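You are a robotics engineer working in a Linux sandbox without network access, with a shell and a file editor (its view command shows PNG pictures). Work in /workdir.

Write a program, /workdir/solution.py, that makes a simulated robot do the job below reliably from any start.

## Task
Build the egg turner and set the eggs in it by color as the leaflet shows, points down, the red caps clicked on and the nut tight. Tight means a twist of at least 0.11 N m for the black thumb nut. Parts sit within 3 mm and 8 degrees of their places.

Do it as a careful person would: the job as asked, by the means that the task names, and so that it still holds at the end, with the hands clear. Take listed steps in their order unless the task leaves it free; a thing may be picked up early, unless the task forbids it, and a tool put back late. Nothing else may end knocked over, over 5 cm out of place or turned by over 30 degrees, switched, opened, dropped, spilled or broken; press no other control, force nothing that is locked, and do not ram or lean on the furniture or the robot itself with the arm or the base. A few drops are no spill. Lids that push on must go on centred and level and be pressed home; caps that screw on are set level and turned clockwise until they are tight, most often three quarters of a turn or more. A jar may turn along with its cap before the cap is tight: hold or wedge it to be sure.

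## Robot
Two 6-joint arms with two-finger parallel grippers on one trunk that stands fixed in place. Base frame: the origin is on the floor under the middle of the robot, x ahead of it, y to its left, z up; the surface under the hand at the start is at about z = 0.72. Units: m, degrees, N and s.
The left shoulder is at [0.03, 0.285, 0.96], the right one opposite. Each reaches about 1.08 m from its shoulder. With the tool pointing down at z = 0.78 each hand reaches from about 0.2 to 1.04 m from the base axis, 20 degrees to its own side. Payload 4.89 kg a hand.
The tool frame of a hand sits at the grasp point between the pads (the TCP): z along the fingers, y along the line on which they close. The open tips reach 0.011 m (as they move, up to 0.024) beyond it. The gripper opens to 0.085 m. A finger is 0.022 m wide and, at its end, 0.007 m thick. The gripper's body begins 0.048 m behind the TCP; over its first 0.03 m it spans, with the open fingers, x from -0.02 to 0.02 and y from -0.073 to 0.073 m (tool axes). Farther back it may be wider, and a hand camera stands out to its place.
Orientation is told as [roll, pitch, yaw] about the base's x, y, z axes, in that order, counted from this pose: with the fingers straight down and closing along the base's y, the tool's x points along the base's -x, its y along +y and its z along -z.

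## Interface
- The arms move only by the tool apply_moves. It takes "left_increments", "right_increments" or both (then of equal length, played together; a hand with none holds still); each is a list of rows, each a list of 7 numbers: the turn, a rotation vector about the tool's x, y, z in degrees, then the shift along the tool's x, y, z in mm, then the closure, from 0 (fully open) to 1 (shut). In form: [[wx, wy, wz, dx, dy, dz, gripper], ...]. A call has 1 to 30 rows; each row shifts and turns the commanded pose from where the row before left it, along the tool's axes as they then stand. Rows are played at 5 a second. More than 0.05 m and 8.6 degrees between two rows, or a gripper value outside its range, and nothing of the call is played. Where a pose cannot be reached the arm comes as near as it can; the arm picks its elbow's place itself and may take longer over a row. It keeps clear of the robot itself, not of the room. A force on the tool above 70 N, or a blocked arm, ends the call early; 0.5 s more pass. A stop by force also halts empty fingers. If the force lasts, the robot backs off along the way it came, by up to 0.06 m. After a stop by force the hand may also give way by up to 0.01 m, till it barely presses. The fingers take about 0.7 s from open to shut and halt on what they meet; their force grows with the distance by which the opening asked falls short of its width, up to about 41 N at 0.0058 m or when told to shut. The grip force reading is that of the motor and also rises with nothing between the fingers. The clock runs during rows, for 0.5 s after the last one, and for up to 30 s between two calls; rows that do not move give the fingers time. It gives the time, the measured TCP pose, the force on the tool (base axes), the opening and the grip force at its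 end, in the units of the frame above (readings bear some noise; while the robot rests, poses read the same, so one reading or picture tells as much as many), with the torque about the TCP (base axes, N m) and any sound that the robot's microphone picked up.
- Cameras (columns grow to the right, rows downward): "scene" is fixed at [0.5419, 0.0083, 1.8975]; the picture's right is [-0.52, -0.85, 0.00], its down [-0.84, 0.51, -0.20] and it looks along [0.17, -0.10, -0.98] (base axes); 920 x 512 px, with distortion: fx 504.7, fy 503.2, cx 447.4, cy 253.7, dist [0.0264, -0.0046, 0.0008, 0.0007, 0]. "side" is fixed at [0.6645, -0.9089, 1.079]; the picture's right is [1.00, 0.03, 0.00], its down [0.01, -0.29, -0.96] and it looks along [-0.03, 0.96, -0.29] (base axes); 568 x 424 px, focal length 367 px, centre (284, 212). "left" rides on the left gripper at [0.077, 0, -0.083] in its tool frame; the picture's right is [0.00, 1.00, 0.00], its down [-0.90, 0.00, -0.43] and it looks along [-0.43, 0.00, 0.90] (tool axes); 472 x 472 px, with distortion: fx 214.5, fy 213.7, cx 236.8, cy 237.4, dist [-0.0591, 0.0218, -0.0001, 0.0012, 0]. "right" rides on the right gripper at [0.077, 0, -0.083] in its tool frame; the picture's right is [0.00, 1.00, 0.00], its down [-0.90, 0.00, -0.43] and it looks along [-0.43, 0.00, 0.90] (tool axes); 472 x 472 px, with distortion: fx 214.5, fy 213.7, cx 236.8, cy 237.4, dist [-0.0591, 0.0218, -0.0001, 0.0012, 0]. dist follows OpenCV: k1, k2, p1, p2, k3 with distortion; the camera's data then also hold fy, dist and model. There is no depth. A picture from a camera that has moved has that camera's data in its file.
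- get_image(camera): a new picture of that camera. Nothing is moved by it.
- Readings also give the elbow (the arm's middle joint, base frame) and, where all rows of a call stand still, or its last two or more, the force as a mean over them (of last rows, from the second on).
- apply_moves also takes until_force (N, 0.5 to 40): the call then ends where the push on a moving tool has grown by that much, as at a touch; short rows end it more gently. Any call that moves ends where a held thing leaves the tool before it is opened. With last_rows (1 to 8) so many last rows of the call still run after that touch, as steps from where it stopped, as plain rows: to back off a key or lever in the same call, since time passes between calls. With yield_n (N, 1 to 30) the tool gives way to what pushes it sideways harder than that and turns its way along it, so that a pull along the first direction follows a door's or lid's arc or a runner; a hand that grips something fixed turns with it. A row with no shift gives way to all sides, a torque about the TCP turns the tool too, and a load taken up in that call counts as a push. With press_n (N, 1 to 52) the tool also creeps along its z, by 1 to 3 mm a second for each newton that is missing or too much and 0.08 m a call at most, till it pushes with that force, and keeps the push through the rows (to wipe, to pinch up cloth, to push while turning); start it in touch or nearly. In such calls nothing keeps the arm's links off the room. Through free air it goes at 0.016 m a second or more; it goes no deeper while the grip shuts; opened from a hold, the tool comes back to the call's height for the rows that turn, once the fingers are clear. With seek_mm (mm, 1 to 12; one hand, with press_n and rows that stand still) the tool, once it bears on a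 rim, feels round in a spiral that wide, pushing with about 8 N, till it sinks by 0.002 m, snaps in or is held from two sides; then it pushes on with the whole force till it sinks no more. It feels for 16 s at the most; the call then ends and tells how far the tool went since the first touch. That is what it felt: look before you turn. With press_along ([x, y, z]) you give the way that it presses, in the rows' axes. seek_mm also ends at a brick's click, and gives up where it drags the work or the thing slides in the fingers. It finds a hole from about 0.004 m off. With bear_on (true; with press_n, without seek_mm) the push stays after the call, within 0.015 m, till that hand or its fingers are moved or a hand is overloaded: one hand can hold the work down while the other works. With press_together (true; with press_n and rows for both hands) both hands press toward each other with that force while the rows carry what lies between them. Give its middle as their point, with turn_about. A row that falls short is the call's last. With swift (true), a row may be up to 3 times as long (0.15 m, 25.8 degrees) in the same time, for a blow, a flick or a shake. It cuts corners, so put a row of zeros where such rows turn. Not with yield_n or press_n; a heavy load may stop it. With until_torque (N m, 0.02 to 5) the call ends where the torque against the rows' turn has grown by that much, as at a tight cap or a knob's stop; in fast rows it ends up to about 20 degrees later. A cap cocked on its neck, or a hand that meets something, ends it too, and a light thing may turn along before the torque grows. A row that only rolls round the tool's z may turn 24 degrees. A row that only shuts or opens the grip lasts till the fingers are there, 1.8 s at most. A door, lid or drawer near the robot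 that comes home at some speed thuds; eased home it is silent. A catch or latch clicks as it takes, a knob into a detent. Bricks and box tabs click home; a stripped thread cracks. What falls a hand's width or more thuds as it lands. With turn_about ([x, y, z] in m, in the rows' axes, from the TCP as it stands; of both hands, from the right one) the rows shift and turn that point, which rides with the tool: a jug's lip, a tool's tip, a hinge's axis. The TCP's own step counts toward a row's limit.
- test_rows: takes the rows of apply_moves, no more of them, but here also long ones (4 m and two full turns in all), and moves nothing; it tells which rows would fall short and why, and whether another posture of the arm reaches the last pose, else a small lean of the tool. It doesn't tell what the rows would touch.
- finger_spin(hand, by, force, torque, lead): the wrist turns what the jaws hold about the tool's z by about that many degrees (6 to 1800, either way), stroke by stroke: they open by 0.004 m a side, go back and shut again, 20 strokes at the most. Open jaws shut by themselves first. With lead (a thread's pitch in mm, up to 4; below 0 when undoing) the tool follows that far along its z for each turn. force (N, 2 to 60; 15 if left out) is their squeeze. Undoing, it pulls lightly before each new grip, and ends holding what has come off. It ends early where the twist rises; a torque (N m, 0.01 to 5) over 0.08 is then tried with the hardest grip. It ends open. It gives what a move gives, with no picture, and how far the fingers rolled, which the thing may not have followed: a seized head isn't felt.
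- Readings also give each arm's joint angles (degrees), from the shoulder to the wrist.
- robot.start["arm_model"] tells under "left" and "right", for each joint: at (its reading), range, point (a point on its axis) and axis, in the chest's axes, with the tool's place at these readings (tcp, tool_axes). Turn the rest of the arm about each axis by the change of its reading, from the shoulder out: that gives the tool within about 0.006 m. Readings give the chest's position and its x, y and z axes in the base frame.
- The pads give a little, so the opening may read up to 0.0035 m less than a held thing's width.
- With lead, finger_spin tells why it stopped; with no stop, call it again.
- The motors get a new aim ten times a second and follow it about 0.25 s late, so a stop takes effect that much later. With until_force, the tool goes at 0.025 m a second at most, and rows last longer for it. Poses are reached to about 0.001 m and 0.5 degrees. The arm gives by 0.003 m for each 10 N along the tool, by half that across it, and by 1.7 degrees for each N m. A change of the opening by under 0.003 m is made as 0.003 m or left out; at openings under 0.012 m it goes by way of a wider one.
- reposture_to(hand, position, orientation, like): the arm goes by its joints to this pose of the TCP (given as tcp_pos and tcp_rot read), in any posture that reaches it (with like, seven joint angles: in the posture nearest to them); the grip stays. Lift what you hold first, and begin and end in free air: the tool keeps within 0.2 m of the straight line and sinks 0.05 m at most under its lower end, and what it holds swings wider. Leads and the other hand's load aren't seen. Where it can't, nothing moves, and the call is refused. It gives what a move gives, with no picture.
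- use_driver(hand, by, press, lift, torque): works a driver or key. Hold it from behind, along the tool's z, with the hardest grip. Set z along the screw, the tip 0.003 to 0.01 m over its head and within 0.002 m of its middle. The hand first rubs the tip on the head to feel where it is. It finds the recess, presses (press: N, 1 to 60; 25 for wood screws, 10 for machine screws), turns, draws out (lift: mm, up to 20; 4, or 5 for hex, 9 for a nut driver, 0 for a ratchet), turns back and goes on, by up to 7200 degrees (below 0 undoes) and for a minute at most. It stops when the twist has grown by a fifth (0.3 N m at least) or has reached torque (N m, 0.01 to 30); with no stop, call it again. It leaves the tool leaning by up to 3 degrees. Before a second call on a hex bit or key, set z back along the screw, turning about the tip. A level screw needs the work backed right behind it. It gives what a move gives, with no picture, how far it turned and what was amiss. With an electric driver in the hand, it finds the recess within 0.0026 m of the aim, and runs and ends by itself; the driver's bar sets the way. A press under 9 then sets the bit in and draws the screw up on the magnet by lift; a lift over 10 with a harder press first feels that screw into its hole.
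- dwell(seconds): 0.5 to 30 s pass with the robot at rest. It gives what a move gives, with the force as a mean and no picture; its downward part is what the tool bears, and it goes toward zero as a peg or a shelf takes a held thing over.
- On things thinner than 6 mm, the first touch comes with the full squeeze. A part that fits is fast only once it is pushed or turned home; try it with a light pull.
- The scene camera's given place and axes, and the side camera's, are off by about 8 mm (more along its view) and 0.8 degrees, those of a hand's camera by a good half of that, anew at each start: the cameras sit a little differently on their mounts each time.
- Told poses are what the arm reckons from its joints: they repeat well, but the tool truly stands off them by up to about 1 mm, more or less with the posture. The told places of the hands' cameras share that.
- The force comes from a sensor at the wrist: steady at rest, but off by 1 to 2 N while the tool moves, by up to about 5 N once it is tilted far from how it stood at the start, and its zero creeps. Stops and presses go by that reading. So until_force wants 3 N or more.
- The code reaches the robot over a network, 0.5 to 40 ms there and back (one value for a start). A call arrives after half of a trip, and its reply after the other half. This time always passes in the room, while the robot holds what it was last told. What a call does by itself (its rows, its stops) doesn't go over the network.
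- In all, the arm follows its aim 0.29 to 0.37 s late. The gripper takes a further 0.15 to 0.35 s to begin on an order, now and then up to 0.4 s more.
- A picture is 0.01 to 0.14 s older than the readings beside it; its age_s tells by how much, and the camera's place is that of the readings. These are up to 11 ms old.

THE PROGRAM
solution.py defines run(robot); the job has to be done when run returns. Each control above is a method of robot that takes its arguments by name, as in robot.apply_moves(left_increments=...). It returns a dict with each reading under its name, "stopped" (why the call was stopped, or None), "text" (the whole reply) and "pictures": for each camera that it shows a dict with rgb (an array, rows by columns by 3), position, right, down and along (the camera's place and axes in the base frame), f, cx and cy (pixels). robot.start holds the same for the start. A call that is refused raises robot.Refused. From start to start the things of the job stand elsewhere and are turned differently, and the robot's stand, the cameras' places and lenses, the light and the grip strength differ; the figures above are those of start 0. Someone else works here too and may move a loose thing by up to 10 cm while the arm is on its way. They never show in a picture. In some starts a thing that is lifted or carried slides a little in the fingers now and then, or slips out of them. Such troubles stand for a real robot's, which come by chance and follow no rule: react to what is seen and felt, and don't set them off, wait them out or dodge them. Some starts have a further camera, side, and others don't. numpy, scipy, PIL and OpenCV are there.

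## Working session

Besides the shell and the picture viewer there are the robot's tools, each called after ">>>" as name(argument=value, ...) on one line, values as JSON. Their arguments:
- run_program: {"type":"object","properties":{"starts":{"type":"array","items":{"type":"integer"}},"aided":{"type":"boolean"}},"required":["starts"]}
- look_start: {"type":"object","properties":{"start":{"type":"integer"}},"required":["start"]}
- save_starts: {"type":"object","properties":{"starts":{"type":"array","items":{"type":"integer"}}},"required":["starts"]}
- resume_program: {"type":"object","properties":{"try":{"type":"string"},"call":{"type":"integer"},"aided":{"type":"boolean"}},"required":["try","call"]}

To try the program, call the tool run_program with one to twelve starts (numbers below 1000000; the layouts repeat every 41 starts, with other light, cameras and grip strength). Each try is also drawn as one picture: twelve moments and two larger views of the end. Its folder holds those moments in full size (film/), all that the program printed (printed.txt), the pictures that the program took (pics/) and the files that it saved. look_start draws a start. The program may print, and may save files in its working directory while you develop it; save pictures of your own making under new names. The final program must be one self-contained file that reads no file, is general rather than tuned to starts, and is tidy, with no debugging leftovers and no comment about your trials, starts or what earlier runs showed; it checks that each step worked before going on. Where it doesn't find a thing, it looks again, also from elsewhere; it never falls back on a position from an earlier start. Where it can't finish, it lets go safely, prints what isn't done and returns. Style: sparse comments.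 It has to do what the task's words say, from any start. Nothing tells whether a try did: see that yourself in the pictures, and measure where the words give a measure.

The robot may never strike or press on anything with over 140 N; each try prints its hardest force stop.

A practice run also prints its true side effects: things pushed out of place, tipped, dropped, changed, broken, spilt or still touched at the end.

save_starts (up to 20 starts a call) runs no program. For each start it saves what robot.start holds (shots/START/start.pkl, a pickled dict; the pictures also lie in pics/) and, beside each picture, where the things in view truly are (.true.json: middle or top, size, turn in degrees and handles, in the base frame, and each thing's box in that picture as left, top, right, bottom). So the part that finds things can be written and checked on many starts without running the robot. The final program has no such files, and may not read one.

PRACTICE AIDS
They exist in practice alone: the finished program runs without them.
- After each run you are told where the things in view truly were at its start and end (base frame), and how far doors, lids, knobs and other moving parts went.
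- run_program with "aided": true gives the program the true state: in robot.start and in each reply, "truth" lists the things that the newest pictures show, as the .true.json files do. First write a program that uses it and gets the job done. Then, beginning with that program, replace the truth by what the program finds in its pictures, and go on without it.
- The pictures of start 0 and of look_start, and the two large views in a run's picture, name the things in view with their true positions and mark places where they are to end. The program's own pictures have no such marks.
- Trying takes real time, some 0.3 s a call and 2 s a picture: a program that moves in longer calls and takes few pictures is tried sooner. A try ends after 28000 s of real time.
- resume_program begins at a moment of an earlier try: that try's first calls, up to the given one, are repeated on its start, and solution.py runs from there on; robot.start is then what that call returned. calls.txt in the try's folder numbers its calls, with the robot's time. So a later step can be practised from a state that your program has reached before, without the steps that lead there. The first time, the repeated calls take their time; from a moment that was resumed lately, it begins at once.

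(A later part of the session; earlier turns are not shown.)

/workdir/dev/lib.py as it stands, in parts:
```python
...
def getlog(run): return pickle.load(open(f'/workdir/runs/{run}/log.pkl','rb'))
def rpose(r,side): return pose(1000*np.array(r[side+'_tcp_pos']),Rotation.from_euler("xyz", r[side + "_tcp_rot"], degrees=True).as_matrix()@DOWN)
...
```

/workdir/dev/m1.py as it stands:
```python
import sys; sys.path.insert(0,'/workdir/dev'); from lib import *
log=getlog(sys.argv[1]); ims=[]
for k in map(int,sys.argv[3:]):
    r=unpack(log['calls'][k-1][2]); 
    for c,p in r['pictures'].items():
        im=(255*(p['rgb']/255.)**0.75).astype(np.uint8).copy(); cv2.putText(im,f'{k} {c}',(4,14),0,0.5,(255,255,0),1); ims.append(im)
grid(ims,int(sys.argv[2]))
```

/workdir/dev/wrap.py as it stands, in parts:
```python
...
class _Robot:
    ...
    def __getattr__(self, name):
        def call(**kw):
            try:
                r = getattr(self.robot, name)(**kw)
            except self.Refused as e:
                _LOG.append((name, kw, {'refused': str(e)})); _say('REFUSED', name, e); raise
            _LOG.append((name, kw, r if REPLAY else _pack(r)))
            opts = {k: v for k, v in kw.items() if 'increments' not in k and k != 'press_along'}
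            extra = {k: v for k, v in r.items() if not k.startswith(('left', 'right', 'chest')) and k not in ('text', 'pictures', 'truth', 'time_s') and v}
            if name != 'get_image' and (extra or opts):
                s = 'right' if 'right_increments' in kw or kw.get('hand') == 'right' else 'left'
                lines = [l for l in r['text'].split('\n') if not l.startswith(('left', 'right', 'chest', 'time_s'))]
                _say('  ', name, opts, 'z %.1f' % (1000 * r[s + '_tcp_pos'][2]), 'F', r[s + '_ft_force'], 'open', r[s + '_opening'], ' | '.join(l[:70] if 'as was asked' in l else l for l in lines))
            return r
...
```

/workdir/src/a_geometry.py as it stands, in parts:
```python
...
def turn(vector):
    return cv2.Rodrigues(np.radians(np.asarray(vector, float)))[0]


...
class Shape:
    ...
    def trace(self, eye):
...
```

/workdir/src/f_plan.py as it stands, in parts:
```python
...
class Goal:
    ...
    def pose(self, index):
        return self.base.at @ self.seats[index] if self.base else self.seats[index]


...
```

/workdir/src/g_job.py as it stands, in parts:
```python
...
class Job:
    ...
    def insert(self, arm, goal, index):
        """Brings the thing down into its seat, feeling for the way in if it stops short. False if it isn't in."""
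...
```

```bash
cd /workdir && grep -v "  fit \|apply_moves {'until_force': 5} z\|gripped\|lined up True\|inserted True" runs/016_start26/trace.txt | cut -c1-210 | sed -n 18,175p
```

```text
[26 66.6]  pick left cost 15.8 at [ 601.58 -319.    751.77] lean 44 roll -57 thing lean 84
[32 80.5] ### DROPPED brown egg [ 657.59 -187.83  757.14] 
[34 83.1]  search [ 657.59 -187.83  757.14] ['brown egg']
[40 92.6]   add brown egg [ 660.62 -194.08  740.31] lean 81 yaw -13
[40 92.6] !!! MISHAP the brown egg slipped out
[40 92.6] == REARRANGE brown egg [ 660.62 -194.08  740.31] lean 81
[47 113.2] !!! MISHAP no way to take the brown egg showed
[47 113.2] == REARRANGE brown egg [ 660.33 -194.41  739.76] lean 83
[53 130.9] !!! MISHAP no way to take the brown egg showed
[53 130.9] == REARRANGE brown egg [ 660.29 -195.12  739.1 ] lean 82
[59 148.5] !!! MISHAP no way to take the brown egg showed
[59 148.5] == REARRANGE brown egg [ 660.37 -195.22  739.34] lean 82
[65 166.1]  pick right cost 35.4 at [ 655.79 -194.54  755.95] lean 23 roll -128 thing lean 82
[75 191.5]  lowered to 5.7 brown egg [ -62.27 -222.21   42.75] lean [-0.05  0.15]
[78 193.9]  put brown egg [ -61.14 -223.23   37.15] lean [0.27 0.29]
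[78 193.9] === ATTEMPT cradle 1
[81 205.0]  pick left cost 0.7 at [741.34 486.92 745.68] lean 0 roll -19 thing lean 0
[92 223.5]  lowered to -0.2 cradle [  0.7 -34.7  19.8] lean [ 0.27 -0.02] yaw 0.0
[96 226.3]  put cradle [  0.75 -34.99  20.12] lean [-0.11 -0.02] yaw -0.0
[96 226.3] === ATTEMPT cradle 2
[98 228.9]  pick left cost 0.8 at [790.38 337.66 745.77] lean 0 roll -33 thing lean 0
[109 246.8]  lowered to 0.3 cradle [-0.05 34.87 20.31] lean [0.16 0.06] yaw 0.1
[113 249.6]  put cradle [-0.33 34.88 20.1 ] lean [0.21 0.04] yaw 0.1
[113 249.6] === ATTEMPT cradle 3
[115 255.7]  pick left cost 3.7 at [799.82 646.03 745.76] lean 0 roll 163 thing lean 0
[126 277.1]  lowered to -0.0 cradle [  0.33 104.6   19.96] lean [-0.33 -0.18] yaw -0.3
[130 279.9]  put cradle [  0.18 105.18  19.97] lean [-0.07  0.11] yaw -0.2
[130 279.9] === ATTEMPT motor
[133 288.9]  pick right cost 1.2 at [ 592.32 -374.04  769.72] lean 0 roll 2 thing lean 0
[144 306.9]  lowered to -0.3 motor [  74.6  -105.02    7.73] lean [ 0.15 -0.11] yaw -90.0
[148 309.9]  put motor [  75.03 -105.44    7.97] lean [0.45 0.03] yaw -90.4
[148 309.9] === ATTEMPT link bar
[151 319.6]  pick left cost 0.9 at [700.87 567.52 753.47] lean 0 roll -25 thing lean 0
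[157 326.5]    apply_moves {} z 851.8 F [0.0, -0.4, 0.8] open 0.0 heard: thud | stopped in row 9 (left hand): the held thing left the tool; the commanded pose is now the measured one
[158 330.9]  search [780.31 339.73 829.45] ['link bar']
[164 340.0]   add link bar [749.22 468.67 731.11] lean 0 yaw 161
[164 340.0] !!! MISHAP the link bar slipped out
[164 340.0] === ATTEMPT link bar
[166 344.5]  pick left cost 0.8 at [749.   468.89 753.71] lean 0 roll -34 thing lean 0
[177 360.9]  lowered to -0.4 link bar [75.22  0.2  65.6 ] lean [-0.09  0.13] yaw 89.8
[181 363.8]  put link bar [75.55  0.29 65.94] lean [ 0.1  -0.55] yaw 89.8
[181 363.8] === ATTEMPT cap 1
[183 367.4]  pick left cost 5.4 at [872.37 -99.84 748.76] lean 13 roll -6 thing lean 0
[194 382.6]  lowered to 8.0 cap [ 75.36 -35.31  81.96] lean [ 0.05 -0.07]
[195 382.6]    apply_moves {'press_n': 10, 'seek_mm': 3} z 823.5 F [-2.0, -2.4, 8.9] open 0.0155 the left tool went since the first touch: [0.0011, 0.0008, -0.0001]
[196 400.4]    apply_moves {'press_n': 50.0} z 818.2 F [-12.6, 0.8, 50.1] open 0.0155 heard: snap
[199 406.7]  put cap [ 76.51 -34.48  74.03] lean [-0.32  0.29]
[199 406.7] === ATTEMPT cap 2
[201 410.6]  pick left cost 6.0 at [918.35 -24.87 748.76] lean 13 roll -11 thing lean 0
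[210 423.6]  SLID [ 2.11  0.   -1.95] [ 0.01  1.84 -0.  ]
[214 427.6]  lowered to 11.6 cap [75.3  34.76 85.57] lean [-0.13 -0.1 ]
[215 427.6]    apply_moves {'press_n': 10, 'seek_mm': 3} z 823.0 F [-1.3, 0.0, 2.1] open 0.0155 the left tool went since the first touch: [-0.002, 0.0021, -0.0082] | stopped in row 5 (left hand): it sank and be
[216 433.0]    apply_moves {'press_n': 50.0} z 817.2 F [-8.4, -0.8, 48.6] open 0.016 heard: snap
[219 439.1]  put cap [76.72 35.03 74.15] lean [0.14 0.03]
[219 439.1] === ATTEMPT cap 3
[222 450.8]  pick right cost 9.4 at [983.06 -77.81 749.26] lean 26 roll 18 thing lean 0
[233 467.2]  lowered to 1.1 cap [ 75.05 104.7   75.09] lean [-0.25  0.15]
[234 467.2]    apply_moves {'press_n': 50.0} z 820.2 F [-11.4, -6.3, 48.8] open 0.016 heard: snap
[237 474.2]  put cap [ 75.73 104.86  74.09] lean [-0.06  0.24]
[237 474.2] === ATTEMPT thumb nut
[239 479.3]  pick right cost 0.4 at [ 888.83 -344.44  746.21] lean 0 roll 19 thing lean 0
[250 494.3]  lowered to 8.9 thumb nut [  74.86 -105.1    82.87] lean [-0.18 -0.33]
[251 494.3]    apply_moves {'press_n': 10, 'seek_mm': 3} z 827.2 F [0.3, -0.8, 7.1] open 0.0252 the right tool went since the first touch: [0.0003, 0.0001, -0.0032]
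[252 511.6]    finger_spin {'hand': 'right', 'by': 360, 'force': 15, 'torque': 0.16, 'lead': 1.0} z 825.7 F [0.7, 0.4, 0.0] open 0.0384 fingers rolled: 360.0 | strokes: 3
[255 534.1]  put thumb nut [  75.03 -104.15   78.99] lean [-0.01 -0.05]
[255 534.1] === ATTEMPT thumb nut
[259 541.8]    finger_spin {'hand': 'right', 'by': 1020, 'force': 15, 'torque': 0.16, 'lead': 1.0} z 819.7 F [0.2, 0.3, -0.2] open 0.0389 fingers rolled: 1020.0 | strokes: 7
[262 613.4]    finger_spin {'hand': 'right', 'by': 1020, 'force': 15, 'torque': 0.16, 'lead': 1.0} z 818.3 F [0.4, 0.5, 0.0] open 0.0393 fingers rolled: 772.0 | strokes: 7 | stopped: the twist at the wrist rose
[265 677.3] === ATTEMPT back brown egg
[268 690.9]  pick left cost 1.0 at [ 729.38 -121.61  770.67] lean 4 roll -30 thing lean 4
[278 720.3]  lowered to 0.3 brown egg [ 37.3  104.88  42.86] lean [0.04 0.3 ]
[282 723.1]  put brown egg [ 36.95 105.29  42.51] lean [-0.1  -0.19]
[282 723.1] === ATTEMPT front brown egg
[284 727.1]  pick left cost 4.5 at [ 800.39 -193.47  770.43] lean 13 roll -14 thing lean 1
[292 767.1] ### DROPPED brown egg [753.33 204.98 779.86] 
[296 771.0]  lowered to 17.8 brown egg [-37.4  103.96  60.36] lean [-0.24 -0.01]
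[296 771.0]  inserted False brown egg [-37.4  103.96  60.36] lean [-0.24 -0.01]
[301 776.3]  lowered to 17.9 brown egg [-37.47 104.08  60.51] lean [-0.25  0.24]
[301 776.3]  inserted False brown egg [-37.47 104.08  60.51] lean [-0.25  0.24]
[306 781.6]  lowered to 18.6 brown egg [-37.28 104.35  61.21] lean [-0.03  0.27]
[306 781.6]  inserted False brown egg [-37.28 104.35  61.21] lean [-0.03  0.27]
[311 786.9]  lowered to 18.0 brown egg [-37.69 104.26  60.59] lean [-0.03  0.15]
[311 786.9]  inserted False brown egg [-37.69 104.26  60.59] lean [-0.03  0.15]
[312 788.0] !!! MISHAP the brown egg didn't go in
[312 788.0] == SET DOWN
[313 788.0]    apply_moves {} z 797.4 F [-1.6, -2.4, 1.2] open 0.042 stopped in row 4 (left hand): the held thing left the tool; the commanded pose is now the measured one
[319 829.5]  lined up False brown egg [ -56.22 -302.24  187.29] lean [-0.23 -0.14]
[323 839.0]  lowered to 17.6 brown egg [ -48.45 -230.61   54.24] lean [0.05 0.44]
[323 839.0]  inserted False brown egg [ -48.45 -230.61   54.24] lean [0.05 0.44]
[328 844.3]  lowered to 16.6 brown egg [ -48.42 -229.98   53.16] lean [-0.12 -0.1 ]
[328 844.3]  inserted False brown egg [ -48.42 -229.98   53.16] lean [-0.12 -0.1 ]
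[331 847.0]  SLID [ 3.61 -0.02  6.9 ] [0.   7.19 0.  ]
[331 847.0]  lined up False brown egg [ -51.53 -231.53   47.26] lean [-3.48  6.26]
[331 847.0] !!! MISHAP the brown egg didn't go in
[332 847.0]    apply_moves {'until_force': 4} z 785.7 F [0.2, -0.7, 1.3] open 0.042 stopped in row 4 (left hand): the force on the tool changed by as much
[334 851.4]  search [ 738.15 -130.7   765.14] ['brown egg']
[340 863.3]   add brown egg [ 743.36 -127.14  760.59] lean 97 yaw 49
[340 863.3] === ATTEMPT front brown egg
[340 863.3] == REARRANGE brown egg [ 743.36 -127.14  760.59] lean 97
[346 878.8]  pick left cost 20.0 at [ 738.26 -131.82  770.33] lean 36 roll 82 thing lean 96
[358 900.7]  lowered to 0.8 brown egg [ -47.49 -231.     37.42] lean [-0.4  -0.17]
[361 903.5]  put brown egg [ -47.7  -230.97   36.72] lean [0.08 0.08]
[361 903.5] === ATTEMPT front brown egg
[365 913.1]  pick left cost 0.4 at [ 741.99 -128.8   770.48] lean 0 roll 60 thing lean 1
[379 962.2]  lined up False brown egg [ -9.32  32.22 186.36] lean [-12.24  -2.8 ]
[386 987.6]  lined up False brown egg [-29.77 -14.77 186.31] lean [  4.84 -11.5 ]
[388 1000.5]  SLID [1.32 0.03 1.2 ] [0.02 0.55 0.  ]
[393 1019.0]  lined up False brown egg [ -9.48  33.63 185.2 ] lean [-11.7   -2.67]
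[400 1043.2]  lined up False brown egg [-30.48 -15.5  185.2 ] lean [  4.74 -10.97]
[400 1043.2] !!! MISHAP the brown egg didn't go in
[400 1043.2] == SET DOWN
[408 1085.8]  lined up False brown egg [ -26.2  -259.26  185.16] lean [-12.06   1.3 ]
[412 1094.2]  lowered to 0.5 brown egg [ -47.88 -235.02   36.94] lean [-0.14  0.15]
[415 1096.8]  put brown egg [ -48.05 -234.63   36.51] lean [0.23 0.34]
[415 1096.8] === ATTEMPT front brown egg
[417 1100.4]  pick left cost 1.0 at [ 741.87 -133.9   770.24] lean 1 roll -30 thing lean 2
[431 1146.3]  lined up False brown egg [-29.67 -14.4  186.53] lean [ 3.91 -8.1 ]
[438 1172.9]  lined up False brown egg [ -9.27  31.62 186.63] lean [-8.65 -2.42]
[445 1196.7]  lined up False brown egg [-29.87 -16.   186.74] lean [ 3.75 -8.18]
[447 1207.2]  SLID [0.98 0.05 2.08] [ 0.02 -1.46 -0.  ]
[452 1225.2]  lined up False brown egg [ -9.94  32.65 185.33] lean [-10.18  -2.87]
[452 1225.2] !!! MISHAP the brown egg didn't go in
[452 1225.2] == SET DOWN
[453 1225.2]    apply_moves {} z 804.7 F [-6.7, 0.4, 3.0] open 0.042 heard: pop, pop | stops so far: 1, the hardest at 70 N | stopped in row 18 (left hand): the force on the tool passed its limit at 70 N (the r
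[454 1235.3]    apply_moves {} z 788.8 F [-1.2, -0.6, -0.4] open 0.042 stops so far: 1, the hardest at 70 N
[455 1238.9]  SLID [ 3.98 -0.03  1.95] [ 0.01 16.58  0.  ]
[455 1238.9]  lined up False brown egg [ -47.72 -230.21   51.57] lean [15.98 -1.38]
[456 1238.9]    apply_moves {} z 791.2 F [-2.1, -1.4, -1.4] open 0.042 stops so far: 1, the hardest at 70 N
[457 1241.6]  SLID [-0.82 -0.08  1.45] [ 0.01  6.36 -0.01]
[457 1241.6]  lined up False brown egg [ -47.57 -235.36   52.48] lean [ 6.1  -0.38]
[458 1241.6]    apply_moves {} z 792.4 F [-2.5, -1.0, -2.5] open 0.042 stops so far: 1, the hardest at 70 N
[460 1244.0]    apply_moves {} z 792.4 F [-2.5, -0.7, -2.6] open 0.042 stops so far: 1, the hardest at 70 N
[461 1248.2]  lowered to 0.7 brown egg [ -48.25 -237.33   37.01] lean [-0.04  0.1 ]
[462 1248.2]    apply_moves {} z 776.1 F [-2.0, -0.9, -1.6] open 0.0552 stops so far: 1, the hardest at 70 N
[463 1249.9]    apply_moves {} z 831.7 F [-2.1, -0.8, -2.4] open 0.0552 stops so far: 1, the hardest at 70 N
[464 1251.2]  put brown egg [ -48.42 -237.03   36.52] lean [ 0.37 -0.04]
[464 1251.2] === ATTEMPT front brown egg
[465 1251.2]    apply_moves {} z 840.1 F [-1.0, -1.0, -0.1] open 0.0592 stops so far: 1, the hardest at 70 N
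[466 1256.0]  pick left cost 1.3 at [ 741.38 -135.73  770.4 ] lean 4 roll -43 thing lean 6
[469 1260.2]    apply_moves {} z 770.2 F [-1.4, -0.8, -0.1] open 0.0424 stops so far: 1, the hardest at 70 N
[470 1262.2]    apply_moves {} z 773.9 F [-1.3, -0.6, -1.4] open 0.0424 stops so far: 1, the hardest at 70 N
[472 1263.3]    apply_moves {} z 765.3 F [-2.0, -0.9, -0.9] open 0.0424 stops so far: 1, the hardest at 70 N
[473 1280.7]    apply_moves {} z 777.8 F [-1.6, -0.8, -1.6] open 0.042 stops so far: 1, the hardest at 70 N
[474 1287.4]    apply_moves {} z 794.0 F [-0.5, -1.1, -0.7] open 0.042 stops so far: 1, the hardest at 70 N
[475 1289.9]  SLID [-0.85 -0.04  4.85] [-0.03  0.23  0.  ]
[476 1289.9]    apply_moves {} z 920.1 F [-1.1, -0.3, -1.2] open 0.042 stops so far: 1, the hardest at 70 N
[478 1296.3]    apply_moves {} z 920.0 F [-0.4, -0.4, -0.8] open 0.042 stops so far: 1, the hardest at 70 N
[479 1304.3]    apply_moves {} z 919.3 F [-0.7, -0.4, -0.8] open 0.042 stops so far: 1, the hardest at 70 N
[480 1305.8]  lined up False brown egg [-27.7  -13.67 181.97] lean [ 3.61 -4.35]
[481 1305.8]    apply_moves {} z 798.5 F [-1.3, -0.7, -0.3] open 0.042 stops so far: 1, the hardest at 70 N
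[482 1316.8]  SLID [1.25 0.02 2.59] [-0.02 -5.72 -0.  ]
[483 1316.8]    apply_moves {} z 919.6 F [-0.8, -0.3, -0.4] open 0.042 stops so far: 1, the hardest at 70 N
[485 1325.4]    apply_moves {} z 920.4 F [-1.5, -1.0, -1.6] open 0.042 stops so far: 1, the hardest at 70 N
[486 1333.0]    apply_moves {} z 919.9 F [-1.7, -1.3, -1.6] open 0.042 stops so far: 1, the hardest at 70 N
[487 1334.7]  lined up False brown egg [ -8.7   30.67 179.74] lean [-10.64  -4.31]
[488 1334.7]    apply_moves {} z 801.7 F [-1.4, -0.8, -1.3] open 0.042 stops so far: 1, the hardest at 70 N
[490 1345.4]    apply_moves {} z 919.9 F [-1.3, -0.6, -1.4] open 0.042 stops so far: 1, the hardest at 70 N
[492 1352.2]    apply_moves {} z 920.2 F [-0.9, -0.9, -0.4] open 0.042 stops so far: 1, the hardest at 70 N
```

View /workdir/runs/016_start26/film.png

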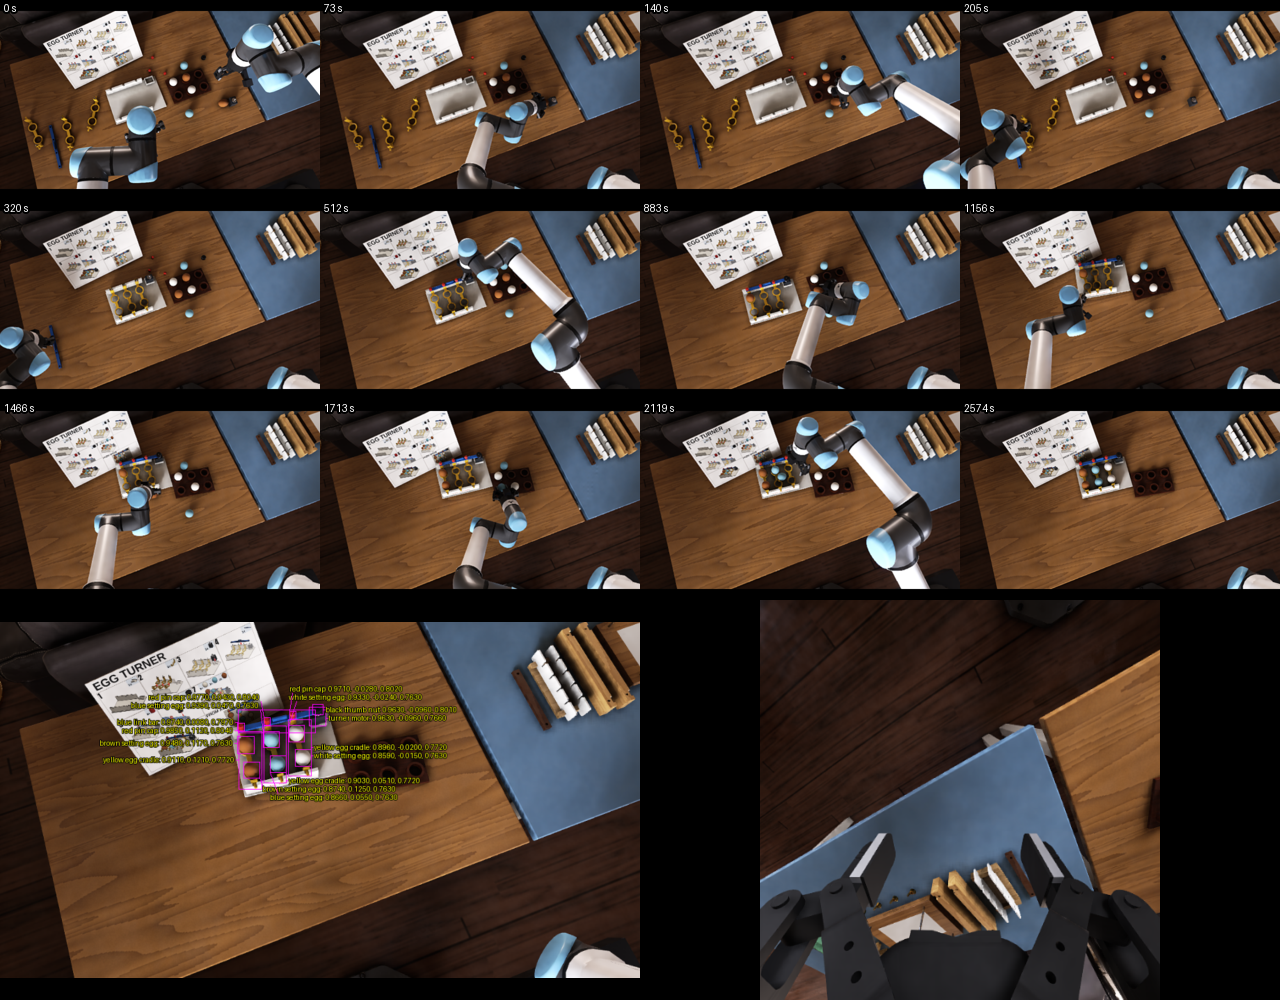

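```bash
cd /workdir && cat dev/c1.py; python3 dev/c1.py 016_start26 left 364 380; grep -n "fit frame" runs/016_start26/trace.txt | awk -F'[][ ]' '$2>280 && $2<460' | cut -c1-150 | head -30
```

```text
exec(open('/workdir/dev/lib.py').read())
log=getlog(sys.argv[1]); side=sys.argv[2]
for k in range(int(sys.argv[3]),int(sys.argv[4])+1):
    n,kw,r=log['calls'][k-1]
    if side+'_tcp_pos' in r: print(k,n,r['time_s'],len(kw.get(side+'_increments',[])),1000*np.array(r[side+'_tcp_pos']),r[side+'_tcp_rot'],r[side+'_ft_force'],r[side+'_opening'],r[side+'_finger_force'],r.get('heard') or '',(r['stopped'] or '')[:60])
364 apply_moves 913.1 11 [ 741.7 -128.6  839.4] [0.3, 0.2, 30.3] [-1.6, -0.3, 0.1] 0.0588 0.0  
366 apply_moves 917.3 14 [ 742.2 -128.3  770.2] [0.6, -0.1, 30.0] [-1.4, -0.1, 0.0] 0.0588 0.0  
368 apply_moves 919.0 1 [ 742.3 -128.4  770.4] [0.6, -0.1, 30.0] [-0.9, -0.4, 0.2] 0.0424 6.8  
369 apply_moves 920.1 2 [ 742.2 -128.6  774. ] [0.6, -0.1, 30.0] [-1.3, -0.8, -0.5] 0.0424 6.2  
371 apply_moves 935.3 30 [643.1  91.7 764.9] [0.6, 0.4, 39.0] [-1.1, -0.6, -0.7] 0.0424 7.1  
372 apply_moves 942.0 30 [752.  247.  791.3] [0.9, 0.4, 43.3] [-5.6, 4.1, -3.2] 0.0424 6.0  
373 apply_moves 943.8 6 [753.9 206.8 792.6] [0.8, 0.3, 44.7] [-3.3, 2.2, -0.9] 0.0424 6.4  
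375 apply_moves 952.8 26 [759.   84.2 919.9] [0.1, -11.8, 26.4] [-1.6, -0.5, -0.5] 0.0424 6.6  
377 apply_moves 960.5 30 [781.4 128.  920.2] [-1.0, -10.5, -62.1] [-0.9, -0.8, -1.0] 0.0424 7.0  
378 apply_moves 962.2 5 [780.7 135.3 919.4] [-0.1, -12.0, -73.5] [-1.3, -1.5, -1.6] 0.0424 6.4  
380 apply_moves 971.6 23 [754.2 204.7 793.9] [0.9, 0.7, -45.1] [-1.2, -0.4, -0.9] 0.0424 5.9  
220:[294 768.4]    fit frame score 0.93 sharp 0.93 seen 0.36 moved [ 0.29 -0.17  0.08] [-0.   -0.   -0.02]
225:[299 773.8]    fit frame score 0.93 sharp 0.93 seen 0.36 moved [ 0.1  -0.01  0.08] [-0.   -0.   -0.03]
230:[304 779.0]    fit frame score 0.91 sharp 0.92 seen 0.35 moved [0.25 0.7  0.09] [-0.   -0.   -0.14]
235:[309 784.3]    fit frame score 0.92 sharp 0.93 seen 0.36 moved [-0.07 -0.05  0.01] [-0.   -0.   -0.02]
284:[374 943.8]    fit frame score 0.00 sharp 0.14 seen 0.18 moved [-0.09 -0.06  0.  ] [ 0.   -0.    0.03]
285:[379 962.2]    fit frame score 0.00 sharp 0.26 seen 0.95 moved [ 1.3  -1.74 -0.04] [-0.    0.    1.38]
287:[381 971.6]    fit frame score 0.01 sharp 0.21 seen 0.30 moved [ 0.72  0.42 -0.  ] [-0.    0.   -0.02]
288:[386 987.6]    fit frame score 0.00 sharp 0.22 seen 1.01 moved [ 2.37  1.22 -0.04] [-0.   -0.    2.05]
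291:[388 1000.5]    fit frame score 0.00 sharp 0.14 seen 0.20 moved [ 0.31  0.02 -0.  ] [-0.    0.   -0.03]
292:[393 1019.0]    fit frame score 0.00 sharp 0.29 seen 1.19 moved [-11.29   0.34  -0.07] [-0.   -0.   -0.48]
294:[395 1027.0]    fit frame score 0.01 sharp 0.21 seen 0.32 moved [ 0.57  0.24 -0.01] [-0.    0.   -0.03]
295:[400 1043.2]    fit frame score 0.00 sharp 0.23 seen 1.03 moved [ 2.05  1.96 -0.02] [ 0.   -0.    1.87]
314:[426 1130.4]    fit frame score 0.00 sharp 0.11 seen 0.26 moved [ 0.01  0.04 -0.  ] [ 0.   -0.    0.02]
315:[431 1146.3]    fit frame score 0.00 sharp 0.24 seen 1.03 moved [ 2.03  1.96 -0.03] [-0.   -0.    1.88]
317:[433 1155.8]    fit frame score 0.00 sharp 0.18 seen 0.13 moved [-0.28 -0.14  0.  ] [ 0.   -0.    0.03]
318:[438 1172.9]    fit frame score 0.00 sharp 0.26 seen 0.95 moved [ 1.98  1.48 -0.  ] [-0.    0.    1.75]
320:[440 1181.0]    fit frame score 0.02 sharp 0.19 seen 0.41 moved [ 0.24 -0.07 -0.02] [ 0.   -0.   -0.03]
321:[445 1196.7]    fit frame score 0.00 sharp 0.24 seen 1.03 moved [ 1.61  1.99 -0.06] [-0.    0.    1.59]
324:[447 1207.2]    fit frame score 0.00 sharp 0.15 seen 0.14 moved [-0.76  0.38 -0.01] [-0.   -0.   -0.04]
325:[452 1225.2]    fit frame score 0.00 sharp 0.26 seen 0.94 moved [ 2.3   1.43 -0.06] [-0.   -0.    2.03]
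```

```bash
cd /workdir && python3 dev/m1.py 016_start26 3 365 370 374 376 379 381; python3 - <<'EOF'
import sys; sys.path.insert(0,'/workdir/dev'); from lib import *
log=getlog('016_start26')
for k in (309,360,365,370,371,372,373,374,379):
    r=log['calls'][k-1][2]
    if 'truth' in r: print(k,[(t['name'][-6:],np.round(t['centre'],3).tolist(),t['yaw']) for t in r['truth'] if 'motor' in t['name'] or 'frame' in t['name'] or 'board' in t['name']])
T=rpose(log['calls'][368][2],'left')
for k in (371,372,373):
    P=[]
    for row in log['calls'][k-1][1]['left_increments']:
        T=T@pose(row[3:6],turn(row[:3])); P.append(T[:3,3].round().astype(int).tolist())
    print(P)
EOF
```

```text
309 [(' motor', [0.866, -0.004, 0.766], 89.0), (' frame', [0.791, 0.101, 0.751], -90.0)]
360 [(' motor', [0.857, 0.013, 0.766], 85.0), (' board', [0.776, -0.205, 0.732], -92.0)]
365 [(' motor', [0.857, 0.013, 0.766], 85.0), (' board', [0.776, -0.205, 0.732], -92.0)]
370 [(' motor', [0.857, 0.013, 0.766], 85.0), (' board', [0.776, -0.205, 0.732], -92.0)]
371 [(' motor', [0.857, 0.013, 0.766], 85.0), (' frame', [0.789, 0.122, 0.751], -94.0)]
372 [(' motor', [0.874, -0.02, 0.767], 72.0), (' frame', [0.835, 0.104, 0.751], -108.0)]
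373 [(' motor', [0.887, -0.033, 0.766], 73.0), (' frame', [0.846, 0.09, 0.751], -107.0)]
374 [(' motor', [0.887, -0.033, 0.766], 73.0), (' frame', [0.846, 0.09, 0.751], -107.0)]
379 [(' motor', [0.944, -0.088, 0.766], 79.0), (' frame', [0.889, 0.029, 0.751], -100.0)]
[[742, -129, 787], [737, -123, 787], [731, -118, 787], [726, -112, 787], [720, -107, 787], [715, -101, 786], [709, -96, 786], [704, -90, 779], [698, -85, 772], [693, -79, 769], [687, -74, 766], [682, -68, 765], [676, -63, 765], [671, -57, 765], [665, -52, 765], [660, -46, 765], [654, -41, 765], [649, -35, 765], [643, -30, 765], [643, -19, 765], [643, -8, 765], [643, 3, 765], [643, 14, 765], [643, 25, 765], [643, 36, 765], [643, 47, 765], [643, 58, 765], [643, 69, 765], [643, 80, 765], [643, 91, 765]]
[[643, 102, 765], [643, 113, 765], [643, 124, 765], [643, 135, 765], [643, 146, 765], [643, 157, 765], [643, 168, 765], [643, 179, 765], [643, 190, 765], [643, 201, 765], [643, 212, 765], [643, 223, 765], [643, 234, 765], [643, 245, 771], [648, 251, 772], [654, 256, 773], [659, 262, 773], [665, 267, 773], [670, 273, 773], [676, 278, 773], [687, 278, 772], [698, 278, 771], [709, 278, 770], [714, 273, 768], [720, 267, 765], [731, 267, 774], [736, 262, 780], [742, 256, 786], [747, 251, 790], [753, 245, 794]]
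[[753, 234, 794], [753, 223, 794], [753, 212, 794], [754, 206, 794], [754, 206, 794], [754, 206, 794]]
```

View /tmp/a.png

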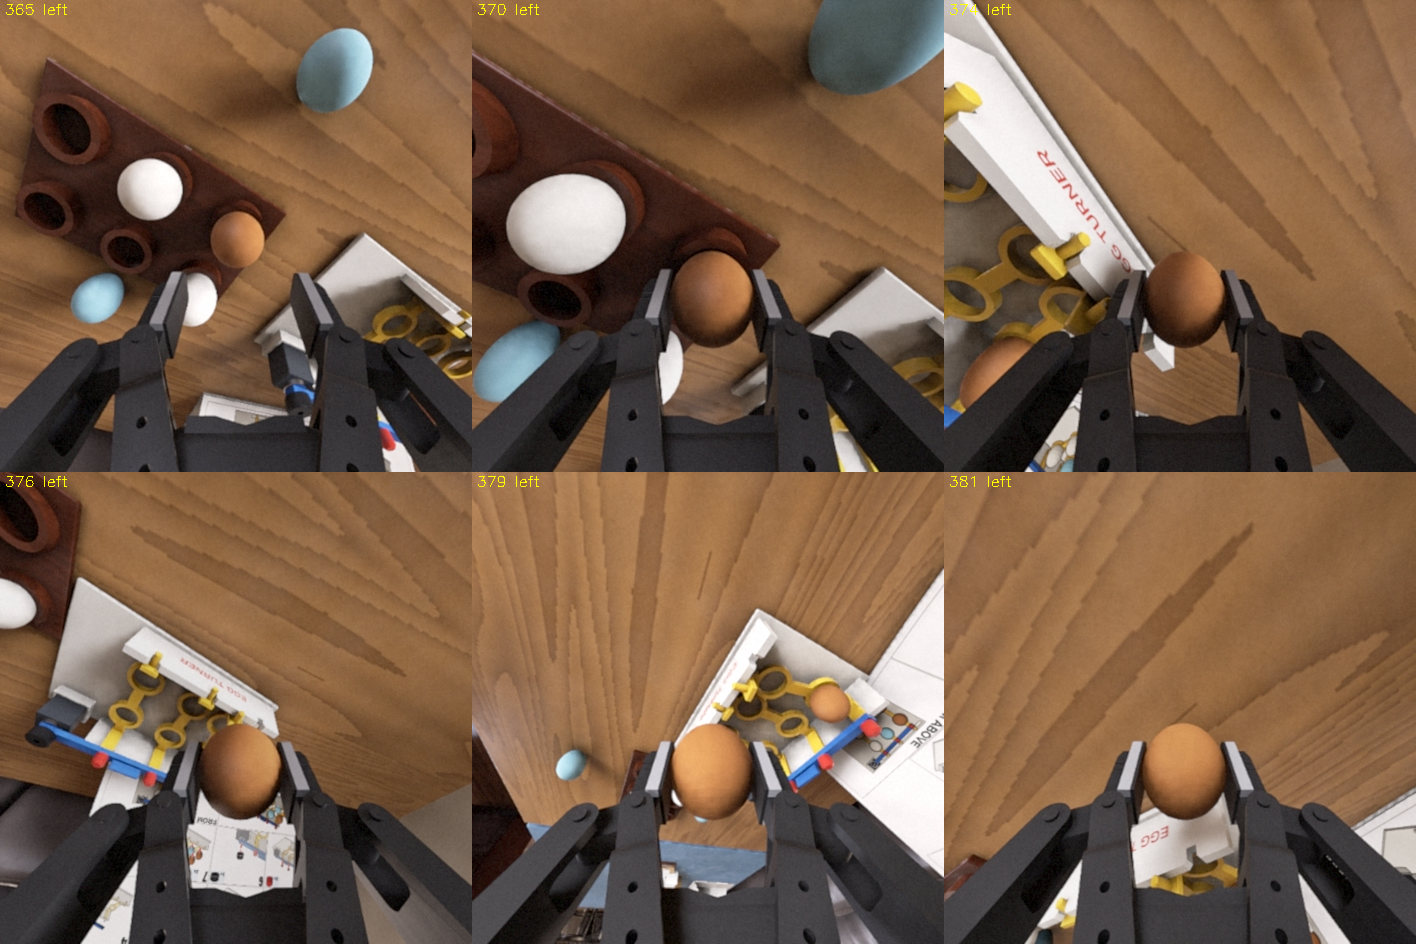

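```bash
cd /workdir && sed -i "s/            if name != 'get_image' and (extra or opts):/            extra.pop('stops so far', 0)\n            if name != 'get_image' and (extra or opts):/" dev/wrap.py; cat > dev/tr.sh <<'EOF'
#!/bin/bash
# tr.sh run from to : condensed trace
awk -F'[][ ]' -v a=$2 -v b=$3 '$2>=a && $2<=b' /workdir/runs/$1/trace.txt | sed 's/ *|* *stops so far: [0-9]*, the hardest at [0-9]* N//' | grep -v "  fit \|gripped\|lined up True\|inserted True\|apply_moves.*open [0-9.]* *$\|until_force': 5} z" | sed 's/; the commanded pose.*//' | cut -c1-170
EOF
chmod +x dev/tr.sh; dev/tr.sh 016_start26 493 700 | grep -v "lined up False" | head -70
```

```text
[501 1391.3] !!! MISHAP the brown egg didn't go in
[501 1391.3] == SET DOWN
[502 1391.3]    apply_moves {} z 795.0 F [-1.2, -0.6, -0.5] open 0.0407 | stopped in row 23 (left hand): the held thing left the tool
[503 1404.1]  search [783.85  16.24 775.07] ['brown egg']
[509 1417.9]   add brown egg [781.58   9.43 740.86] lean 82 yaw -111
[509 1417.9] !!! MISHAP the brown egg slipped out
[509 1417.9] === ATTEMPT front brown egg
[509 1417.9] == REARRANGE brown egg [781.58   9.43 740.86] lean 82
[515 1466.4]  pick left cost 29.1 at [778.59  12.04 749.58] lean 25 roll 0 thing lean 81
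[531 1523.3]  lowered to 0.1 brown egg [-132.82 -174.51   38.38] lean [79.99 41.23]
[534 1525.8]  put brown egg [-133.98 -174.74   38.36] lean [80.03 41.26]
[534 1525.8] === ATTEMPT front brown egg
[534 1525.8] == REARRANGE brown egg [ 746.84 -143.75  759.01] lean 90
[542 1550.2]  pick right cost 18.8 at [ 746.55 -152.34  770.07] lean 39 roll -62 thing lean 88
[549 1564.2]  SLID [ 2.32 -0.01  1.8 ] [-0.03  1.22  0.04]
[553 1569.6]  lowered to 0.8 brown egg [-129.02 -175.96   37.12] lean [-0.04 -0.13]
[556 1572.2]  put brown egg [-128.95 -176.05   36.59] lean [0.06 0.02]
[556 1572.2] === ATTEMPT front brown egg
[560 1587.7]  pick left cost 0.5 at [ 751.34 -144.49  770.61] lean 2 roll -29 thing lean 2
[570 1616.8]  lowered to -0.3 brown egg [-36.91 105.22  42.25] lean [0.05 0.16]
[574 1619.7]  put brown egg [-37.67 104.8   42.47] lean [-0.24 -0.25]
[574 1619.7] === ATTEMPT back blue egg
[576 1625.8]  pick left cost 4.6 at [ 611.03 -133.53  760.64] lean 13 roll 6 thing lean 1
[583 1655.3] ### DROPPED blue egg [938.91  47.   781.28] 
[585 1657.8]  search [938.67  47.07 781.1 ] ['blue egg']
[591 1672.6]   add blue egg [944.46  46.29 765.52] lean 39 yaw -6
[591 1672.6] !!! MISHAP the blue egg slipped out
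[591 1672.6] === ATTEMPT back blue egg
[591 1672.6] == REARRANGE blue egg [944.46  46.29 765.52] lean 39
[597 1688.0]  pick left cost 12.2 at [942.19  46.23 778.08] lean 12 roll 16 thing lean 38
[609 1715.4]  lowered to 1.2 blue egg [-128.56 -175.28   38.11] lean [-0.09 -0.26]
[612 1718.4]  put blue egg [-127.98 -175.32   37.06] lean [-0.09 -0.08]
[612 1718.4] === ATTEMPT back blue egg
[614 1723.3]  pick left cost 4.5 at [ 748.87 -143.99  770.41] lean 13 roll 16 thing lean 1
[624 1748.2]  lowered to -0.6 blue egg [37.12 34.53 42.04] lean [ 0.   -0.01]
[628 1751.1]  put blue egg [36.57 35.08 42.51] lean [ 0.13 -0.36]
[628 1751.1] === ATTEMPT front blue egg
[631 1765.6]  pick right cost 2.7 at [ 871.56 -214.64  761.55] lean 8 roll -5 thing lean 3
[638 1786.1] ### DROPPED blue egg [873.17  39.9  783.47] 
[640 1788.7]  search [873.42  38.82 784.07] ['blue egg']
[646 1804.0]   add blue egg [893.85  24.53 752.47] lean 45 yaw 6
[646 1804.0] !!! MISHAP the blue egg slipped out
[646 1804.0] === ATTEMPT front blue egg
[646 1804.0] == REARRANGE blue egg [893.85  24.53 752.47] lean 45
[650 1814.6]  search [894.07  24.95 751.44] ['blue egg']
[656 1858.4]   add blue egg [893.76  24.72 752.41] lean 45 yaw 114
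[656 1858.4] !!! MISHAP no blue egg can be reached
[656 1858.4] === ATTEMPT front blue egg
[656 1858.4] == REARRANGE blue egg [893.76  24.72 752.41] lean 45
[660 1868.8]  search [893.67  24.87 752.35] ['blue egg']
[666 1912.6]   add blue egg [893.85  24.86 752.27] lean 45 yaw 117
[666 1912.6] !!! MISHAP no blue egg can be reached
[666 1912.6] === ATTEMPT front blue egg
[666 1912.6] == REARRANGE blue egg [893.85  24.86 752.27] lean 45
[670 1923.2]  search [893.88  24.66 751.69] ['blue egg']
[676 1966.9]   add blue egg [893.7   24.75 752.65] lean 44 yaw 7
[676 1966.9] !!! MISHAP no blue egg can be reached
[676 1966.9] === ATTEMPT front blue egg
[676 1966.9] == REARRANGE blue egg [893.7   24.75 752.65] lean 44
[680 1977.4]  search [893.9   24.91 751.79] ['blue egg']
[686 2021.1]   add blue egg [893.77  24.86 752.3 ] lean 45 yaw 9
[686 2021.1] !!! MISHAP no blue egg can be reached
[686 2021.1] === ATTEMPT front blue egg
[686 2021.1] == REARRANGE blue egg [893.77  24.86 752.3 ] lean 45
[690 2031.6]  search [893.9   24.85 751.54] ['blue egg']
[696 2075.4]   add blue egg [893.6   24.64 752.56] lean 44 yaw 16
[696 2075.4] !!! MISHAP no blue egg can be reached
[696 2075.4] === ATTEMPT front blue egg
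[696 2075.4] == REARRANGE blue egg [893.6   24.64 752.56] lean 44
[700 2085.7]  search [893.91  24.95 751.88] ['blue egg']
```

```bash
cd /workdir && sleep 1; dev/tr.sh 016_start33 190 560 | head -110; tail -16 runs/016_start33/trace.txt | cut -c1-150
```

```text
[197 316.7]  lowered to 8.7 thumb nut [  75.38 -105.38   82.69] lean [0.02 0.22]
[198 316.7]    apply_moves {'press_n': 10, 'seek_mm': 3} z 825.9 F [1.4, 3.6, 7.4] open 0.0252 the right tool went since the first touch: [-0.0012, -0.0016, -0.0027]
[199 333.9]    finger_spin {'hand': 'right', 'by': 360, 'force': 15, 'torque': 0.16, 'lead': 1.0} z 825.5 F [0.0, 0.4, -0.5] open 0.0383 fingers rolled: 360.0 | strokes: 
[202 356.0]  put thumb nut [  74.62 -104.89   79.04] lean [-0.15 -0.  ]
[202 356.0] === ATTEMPT thumb nut
[206 363.7]    finger_spin {'hand': 'right', 'by': 1020, 'force': 15, 'torque': 0.16, 'lead': 1.0} z 819.5 F [-0.3, 0.3, -0.1] open 0.0383 fingers rolled: 1020.0 | stroke
[209 434.7]    finger_spin {'hand': 'right', 'by': 1020, 'force': 15, 'torque': 0.16, 'lead': 1.0} z 819.0 F [0.7, 0.3, 0.4] open 0.0383 fingers rolled: 768.0 | strokes: 
[212 498.8] === ATTEMPT back brown egg
[214 503.1]  pick right cost 8.6 at [ 814.41 -170.53  771.08] lean 26 roll -9 thing lean 2
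[219 511.0]  SLID [0.3  0.   1.35] [ 0.   -1.19 -0.  ]
[220 531.5] ### DROPPED brown egg [787.11  37.87 778.49] 
[222 534.0]  search [787.13  37.88 778.5 ] ['brown egg']
[228 544.2]   add brown egg [735.26  21.68 749.11] lean 96 yaw -36
[228 544.2] !!! MISHAP the brown egg slipped out
[228 544.2] === ATTEMPT back brown egg
[231 558.8]  pick left cost 3.0 at [ 644.68 -306.34  761.59] lean 8 roll -17 thing lean 1
[242 604.6]  lowered to -0.4 brown egg [ 37.95 105.39  42.24] lean [-0.21  0.14]
[246 607.8]  put brown egg [ 37.73 105.22  42.56] lean [-0.05 -0.05]
[246 607.8] === ATTEMPT front brown egg
[246 607.8] == REARRANGE brown egg [735.26  21.68 749.11] lean 96
[252 623.7]  pick left cost 49.6 at [718.94  21.78 766.1 ] lean 45 roll -29 thing lean 98
[260 642.5]  SLID [ 1.02 -0.05  0.62] [-0.01 -0.03 -0.02]
[262 646.5]  lowered to 0.2 brown egg [ -41.82 -194.66   37.61] lean [ 0.16 -0.26]
[265 649.0]  put brown egg [ -42.16 -194.85   37.41] lean [-0.3   0.03]
[265 649.0] === ATTEMPT front brown egg
[267 653.1]  pick left cost 1.8 at [746.62 -93.69 771.13] lean 2 roll -123 thing lean 3
[273 675.1] ### DROPPED brown egg [790.07 114.33 779.96] 
[275 677.6]  search [790.07 114.33 779.86] ['brown egg']
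[281 687.3]   add brown egg [793.35 104.3  751.14] lean 55 yaw 41
[281 687.3] !!! MISHAP the brown egg slipped out
[281 687.3] === ATTEMPT front brown egg
[281 687.3] == REARRANGE brown egg [793.35 104.3  751.14] lean 55
[287 702.8]  pick left cost 36.5 at [793.4  104.02 774.86] lean 0 roll -88 thing lean 52
[297 730.4]  lowered to 0.3 brown egg [ -41.66 -195.19   37.43] lean [0.1  0.06]
[300 733.2]  put brown egg [ -41.7  -195.18   37.14] lean [0.06 0.17]
[300 733.2] === ATTEMPT front brown egg
[302 736.7]  pick left cost 1.5 at [746.85 -95.81 771.1 ] lean 1 roll -122 thing lean 1
[312 766.1]  lowered to -0.7 brown egg [-37.32 104.72  41.87] lean [0.12 0.07]
[316 768.9]  put brown egg [-37.68 104.95  42.61] lean [-0.01  0.04]
[316 768.9] === ATTEMPT back blue egg
[318 773.3]  search [609.88 -31.3  748.84] ['blue egg']
[324 783.2]   add blue egg [619.27   4.13 740.89] lean 82 yaw 35
[324 783.2] !!! MISHAP the blue egg wasn't where it had been
[324 783.2] === ATTEMPT back blue egg
[327 794.6]  pick right cost 4.7 at [ 734.24 -321.95  761.43] lean 13 roll 19 thing lean 2
[334 820.6] ### DROPPED blue egg [771.37  -1.21 757.86] 
[336 823.1]  search [771.37  -1.21 757.86] ['blue egg']
[342 833.6]   add blue egg [798.37  11.97 749.42] lean 96 yaw -135
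[342 833.6] !!! MISHAP the blue egg slipped out
[342 833.6] === ATTEMPT back blue egg
[342 833.6] == REARRANGE blue egg [619.27   4.13 740.89] lean 82
[348 846.4]  pick right cost 14.5 at [623.13  14.64 751.74] lean 44 roll 7 thing lean 82
[360 870.2]  lowered to 0.8 blue egg [ -42.46 -194.95   37.4 ] lean [ 0.24 -0.17]
[363 872.9]  put blue egg [ -41.25 -195.02   36.82] lean [ 0.05 -0.02]
[363 872.9] === ATTEMPT back blue egg
[365 876.2]  pick right cost 4.4 at [745.62 -93.65 770.42] lean 13 roll -32 thing lean 1
[375 900.1]  lowered to -0.6 blue egg [36.96 34.68 42.02] lean [ 0.02 -0.1 ]
[379 903.1]  put blue egg [36.69 34.86 42.52] lean [ 0.19 -0.39]
[379 903.1] === ATTEMPT front blue egg
[379 903.1] == REARRANGE blue egg [798.37  11.97 749.42] lean 96
[385 921.8]  pick right cost 16.4 at [797.04  15.   761.69] lean 16 roll 22 thing lean 95
[391 936.7] ### DROPPED blue egg [754.01 -77.22 772.98] 
[393 939.2]  search [754.78 -77.19 771.64] ['blue egg']
[399 950.3]   add blue egg [779.54 -56.4  749.05] lean 113 yaw -145
[399 950.3] !!! MISHAP the blue egg slipped out
[399 950.3] === ATTEMPT front blue egg
[399 950.3] == REARRANGE blue egg [779.54 -56.4  749.05] lean 113
[405 970.5]  pick right cost 20.8 at [780.06 -49.85 759.68] lean 33 roll 28 thing lean 111
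[416 989.8]  lowered to 1.0 blue egg [ -37.11 -195.74   39.1 ] lean [ 1.26 29.84]
[419 992.8]  put blue egg [ -35.97 -195.51   38.48] lean [ 1.03 29.78]
[419 992.8] === ATTEMPT front blue egg
[419 992.8] == REARRANGE blue egg [754.9  -94.61 759.29] lean 30
[427 1008.1]  pick right cost 6.0 at [752.41 -94.68 773.26] lean 0 roll -18 thing lean 35
[436 1022.4]  lowered to 1.1 blue egg [ -42.24 -194.88   37.57] lean [-0.01 -0.13]
[439 1025.3]  put blue egg [ -41.13 -195.07   36.52] lean [ 0.04 -0.14]
[439 1025.3] === ATTEMPT front blue egg
[441 1028.4]  pick right cost 0.5 at [748.34 -94.07 770.65] lean 1 roll -45 thing lean 1
[450 1051.4]  lowered to -1.3 blue egg [-37.06  35.13  41.27] lean [ 0.03 -0.22]
[454 1054.1]  put blue egg [-37.38  34.85  42.52] lean [-0.04 -0.23]
[454 1054.1] === ATTEMPT back white egg
[456 1057.8]  pick right cost 0.8 at [ 745.56 -169.63  771.39] lean 1 roll -39 thing lean 1
[463 1076.4] ### DROPPED white egg [789.45  17.41 762.33] 
[464 1076.4]    apply_moves {} z 777.2 F [0.4, 0.6, 1.1] open 0.0383 heard: crash | stopped in row 1 (right hand): the held thing left the tool
[465 1079.3]  search [789.05  17.61 763.13] ['white egg']
[785 1781.0]    cradle 1 True cradle [  0.9  -34.61  19.93] lean [-0.03 -0.01] yaw 0.0
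[785 1781.0]    cradle 2 True cradle [-0.62 34.95 19.84] lean [0.04 0.05] yaw 179.7
[785 1781.0]    cradle 3 True cradle [ -0.76 104.85  19.74] lean [0.22 0.03] yaw -0.1
[785 1781.0]    motor True motor [  74.18 -104.95    7.5 ] lean [-0.09  1.19] yaw -90.0
[785 1781.0]    link bar True link bar [74.46 -1.04 65.86] lean [-0.29  2.53] yaw 90.3
[785 1781.0]    cap 1 True cap [ 75.2  -34.73  73.84] lean [0.04 0.68]
[785 1781.0]    cap 2 True cap [73.85 34.7  73.93] lean [ 0.41 -0.19]
[785 1781.0]    cap 3 True cap [ 74.13 105.14  73.77] lean [ 0.63 -0.32]
[785 1781.0]    thumb nut True thumb nut [  74.72 -104.72   73.18] lean [0.64 1.45]
[785 1781.0]    back brown egg True brown egg [ 36.61 104.62  42.58] lean [-2.58 -1.29]
[785 1781.0]    front brown egg True brown egg [-37.88 104.57  42.77] lean [-0.42 -0.72]
[785 1781.0]    back blue egg True blue egg [35.97 34.45 43.06] lean [-0.94 -1.49]
[785 1781.0]    front blue egg True blue egg [-37.89  34.97  43.18] lean [-2.33 -1.53]
[785 1781.0]    back white egg True white egg [ 37.43 -34.57  43.42] lean [-3.17 -3.74]
[785 1781.0]    front white egg False None
[786 1788.2] END cpu 331
```

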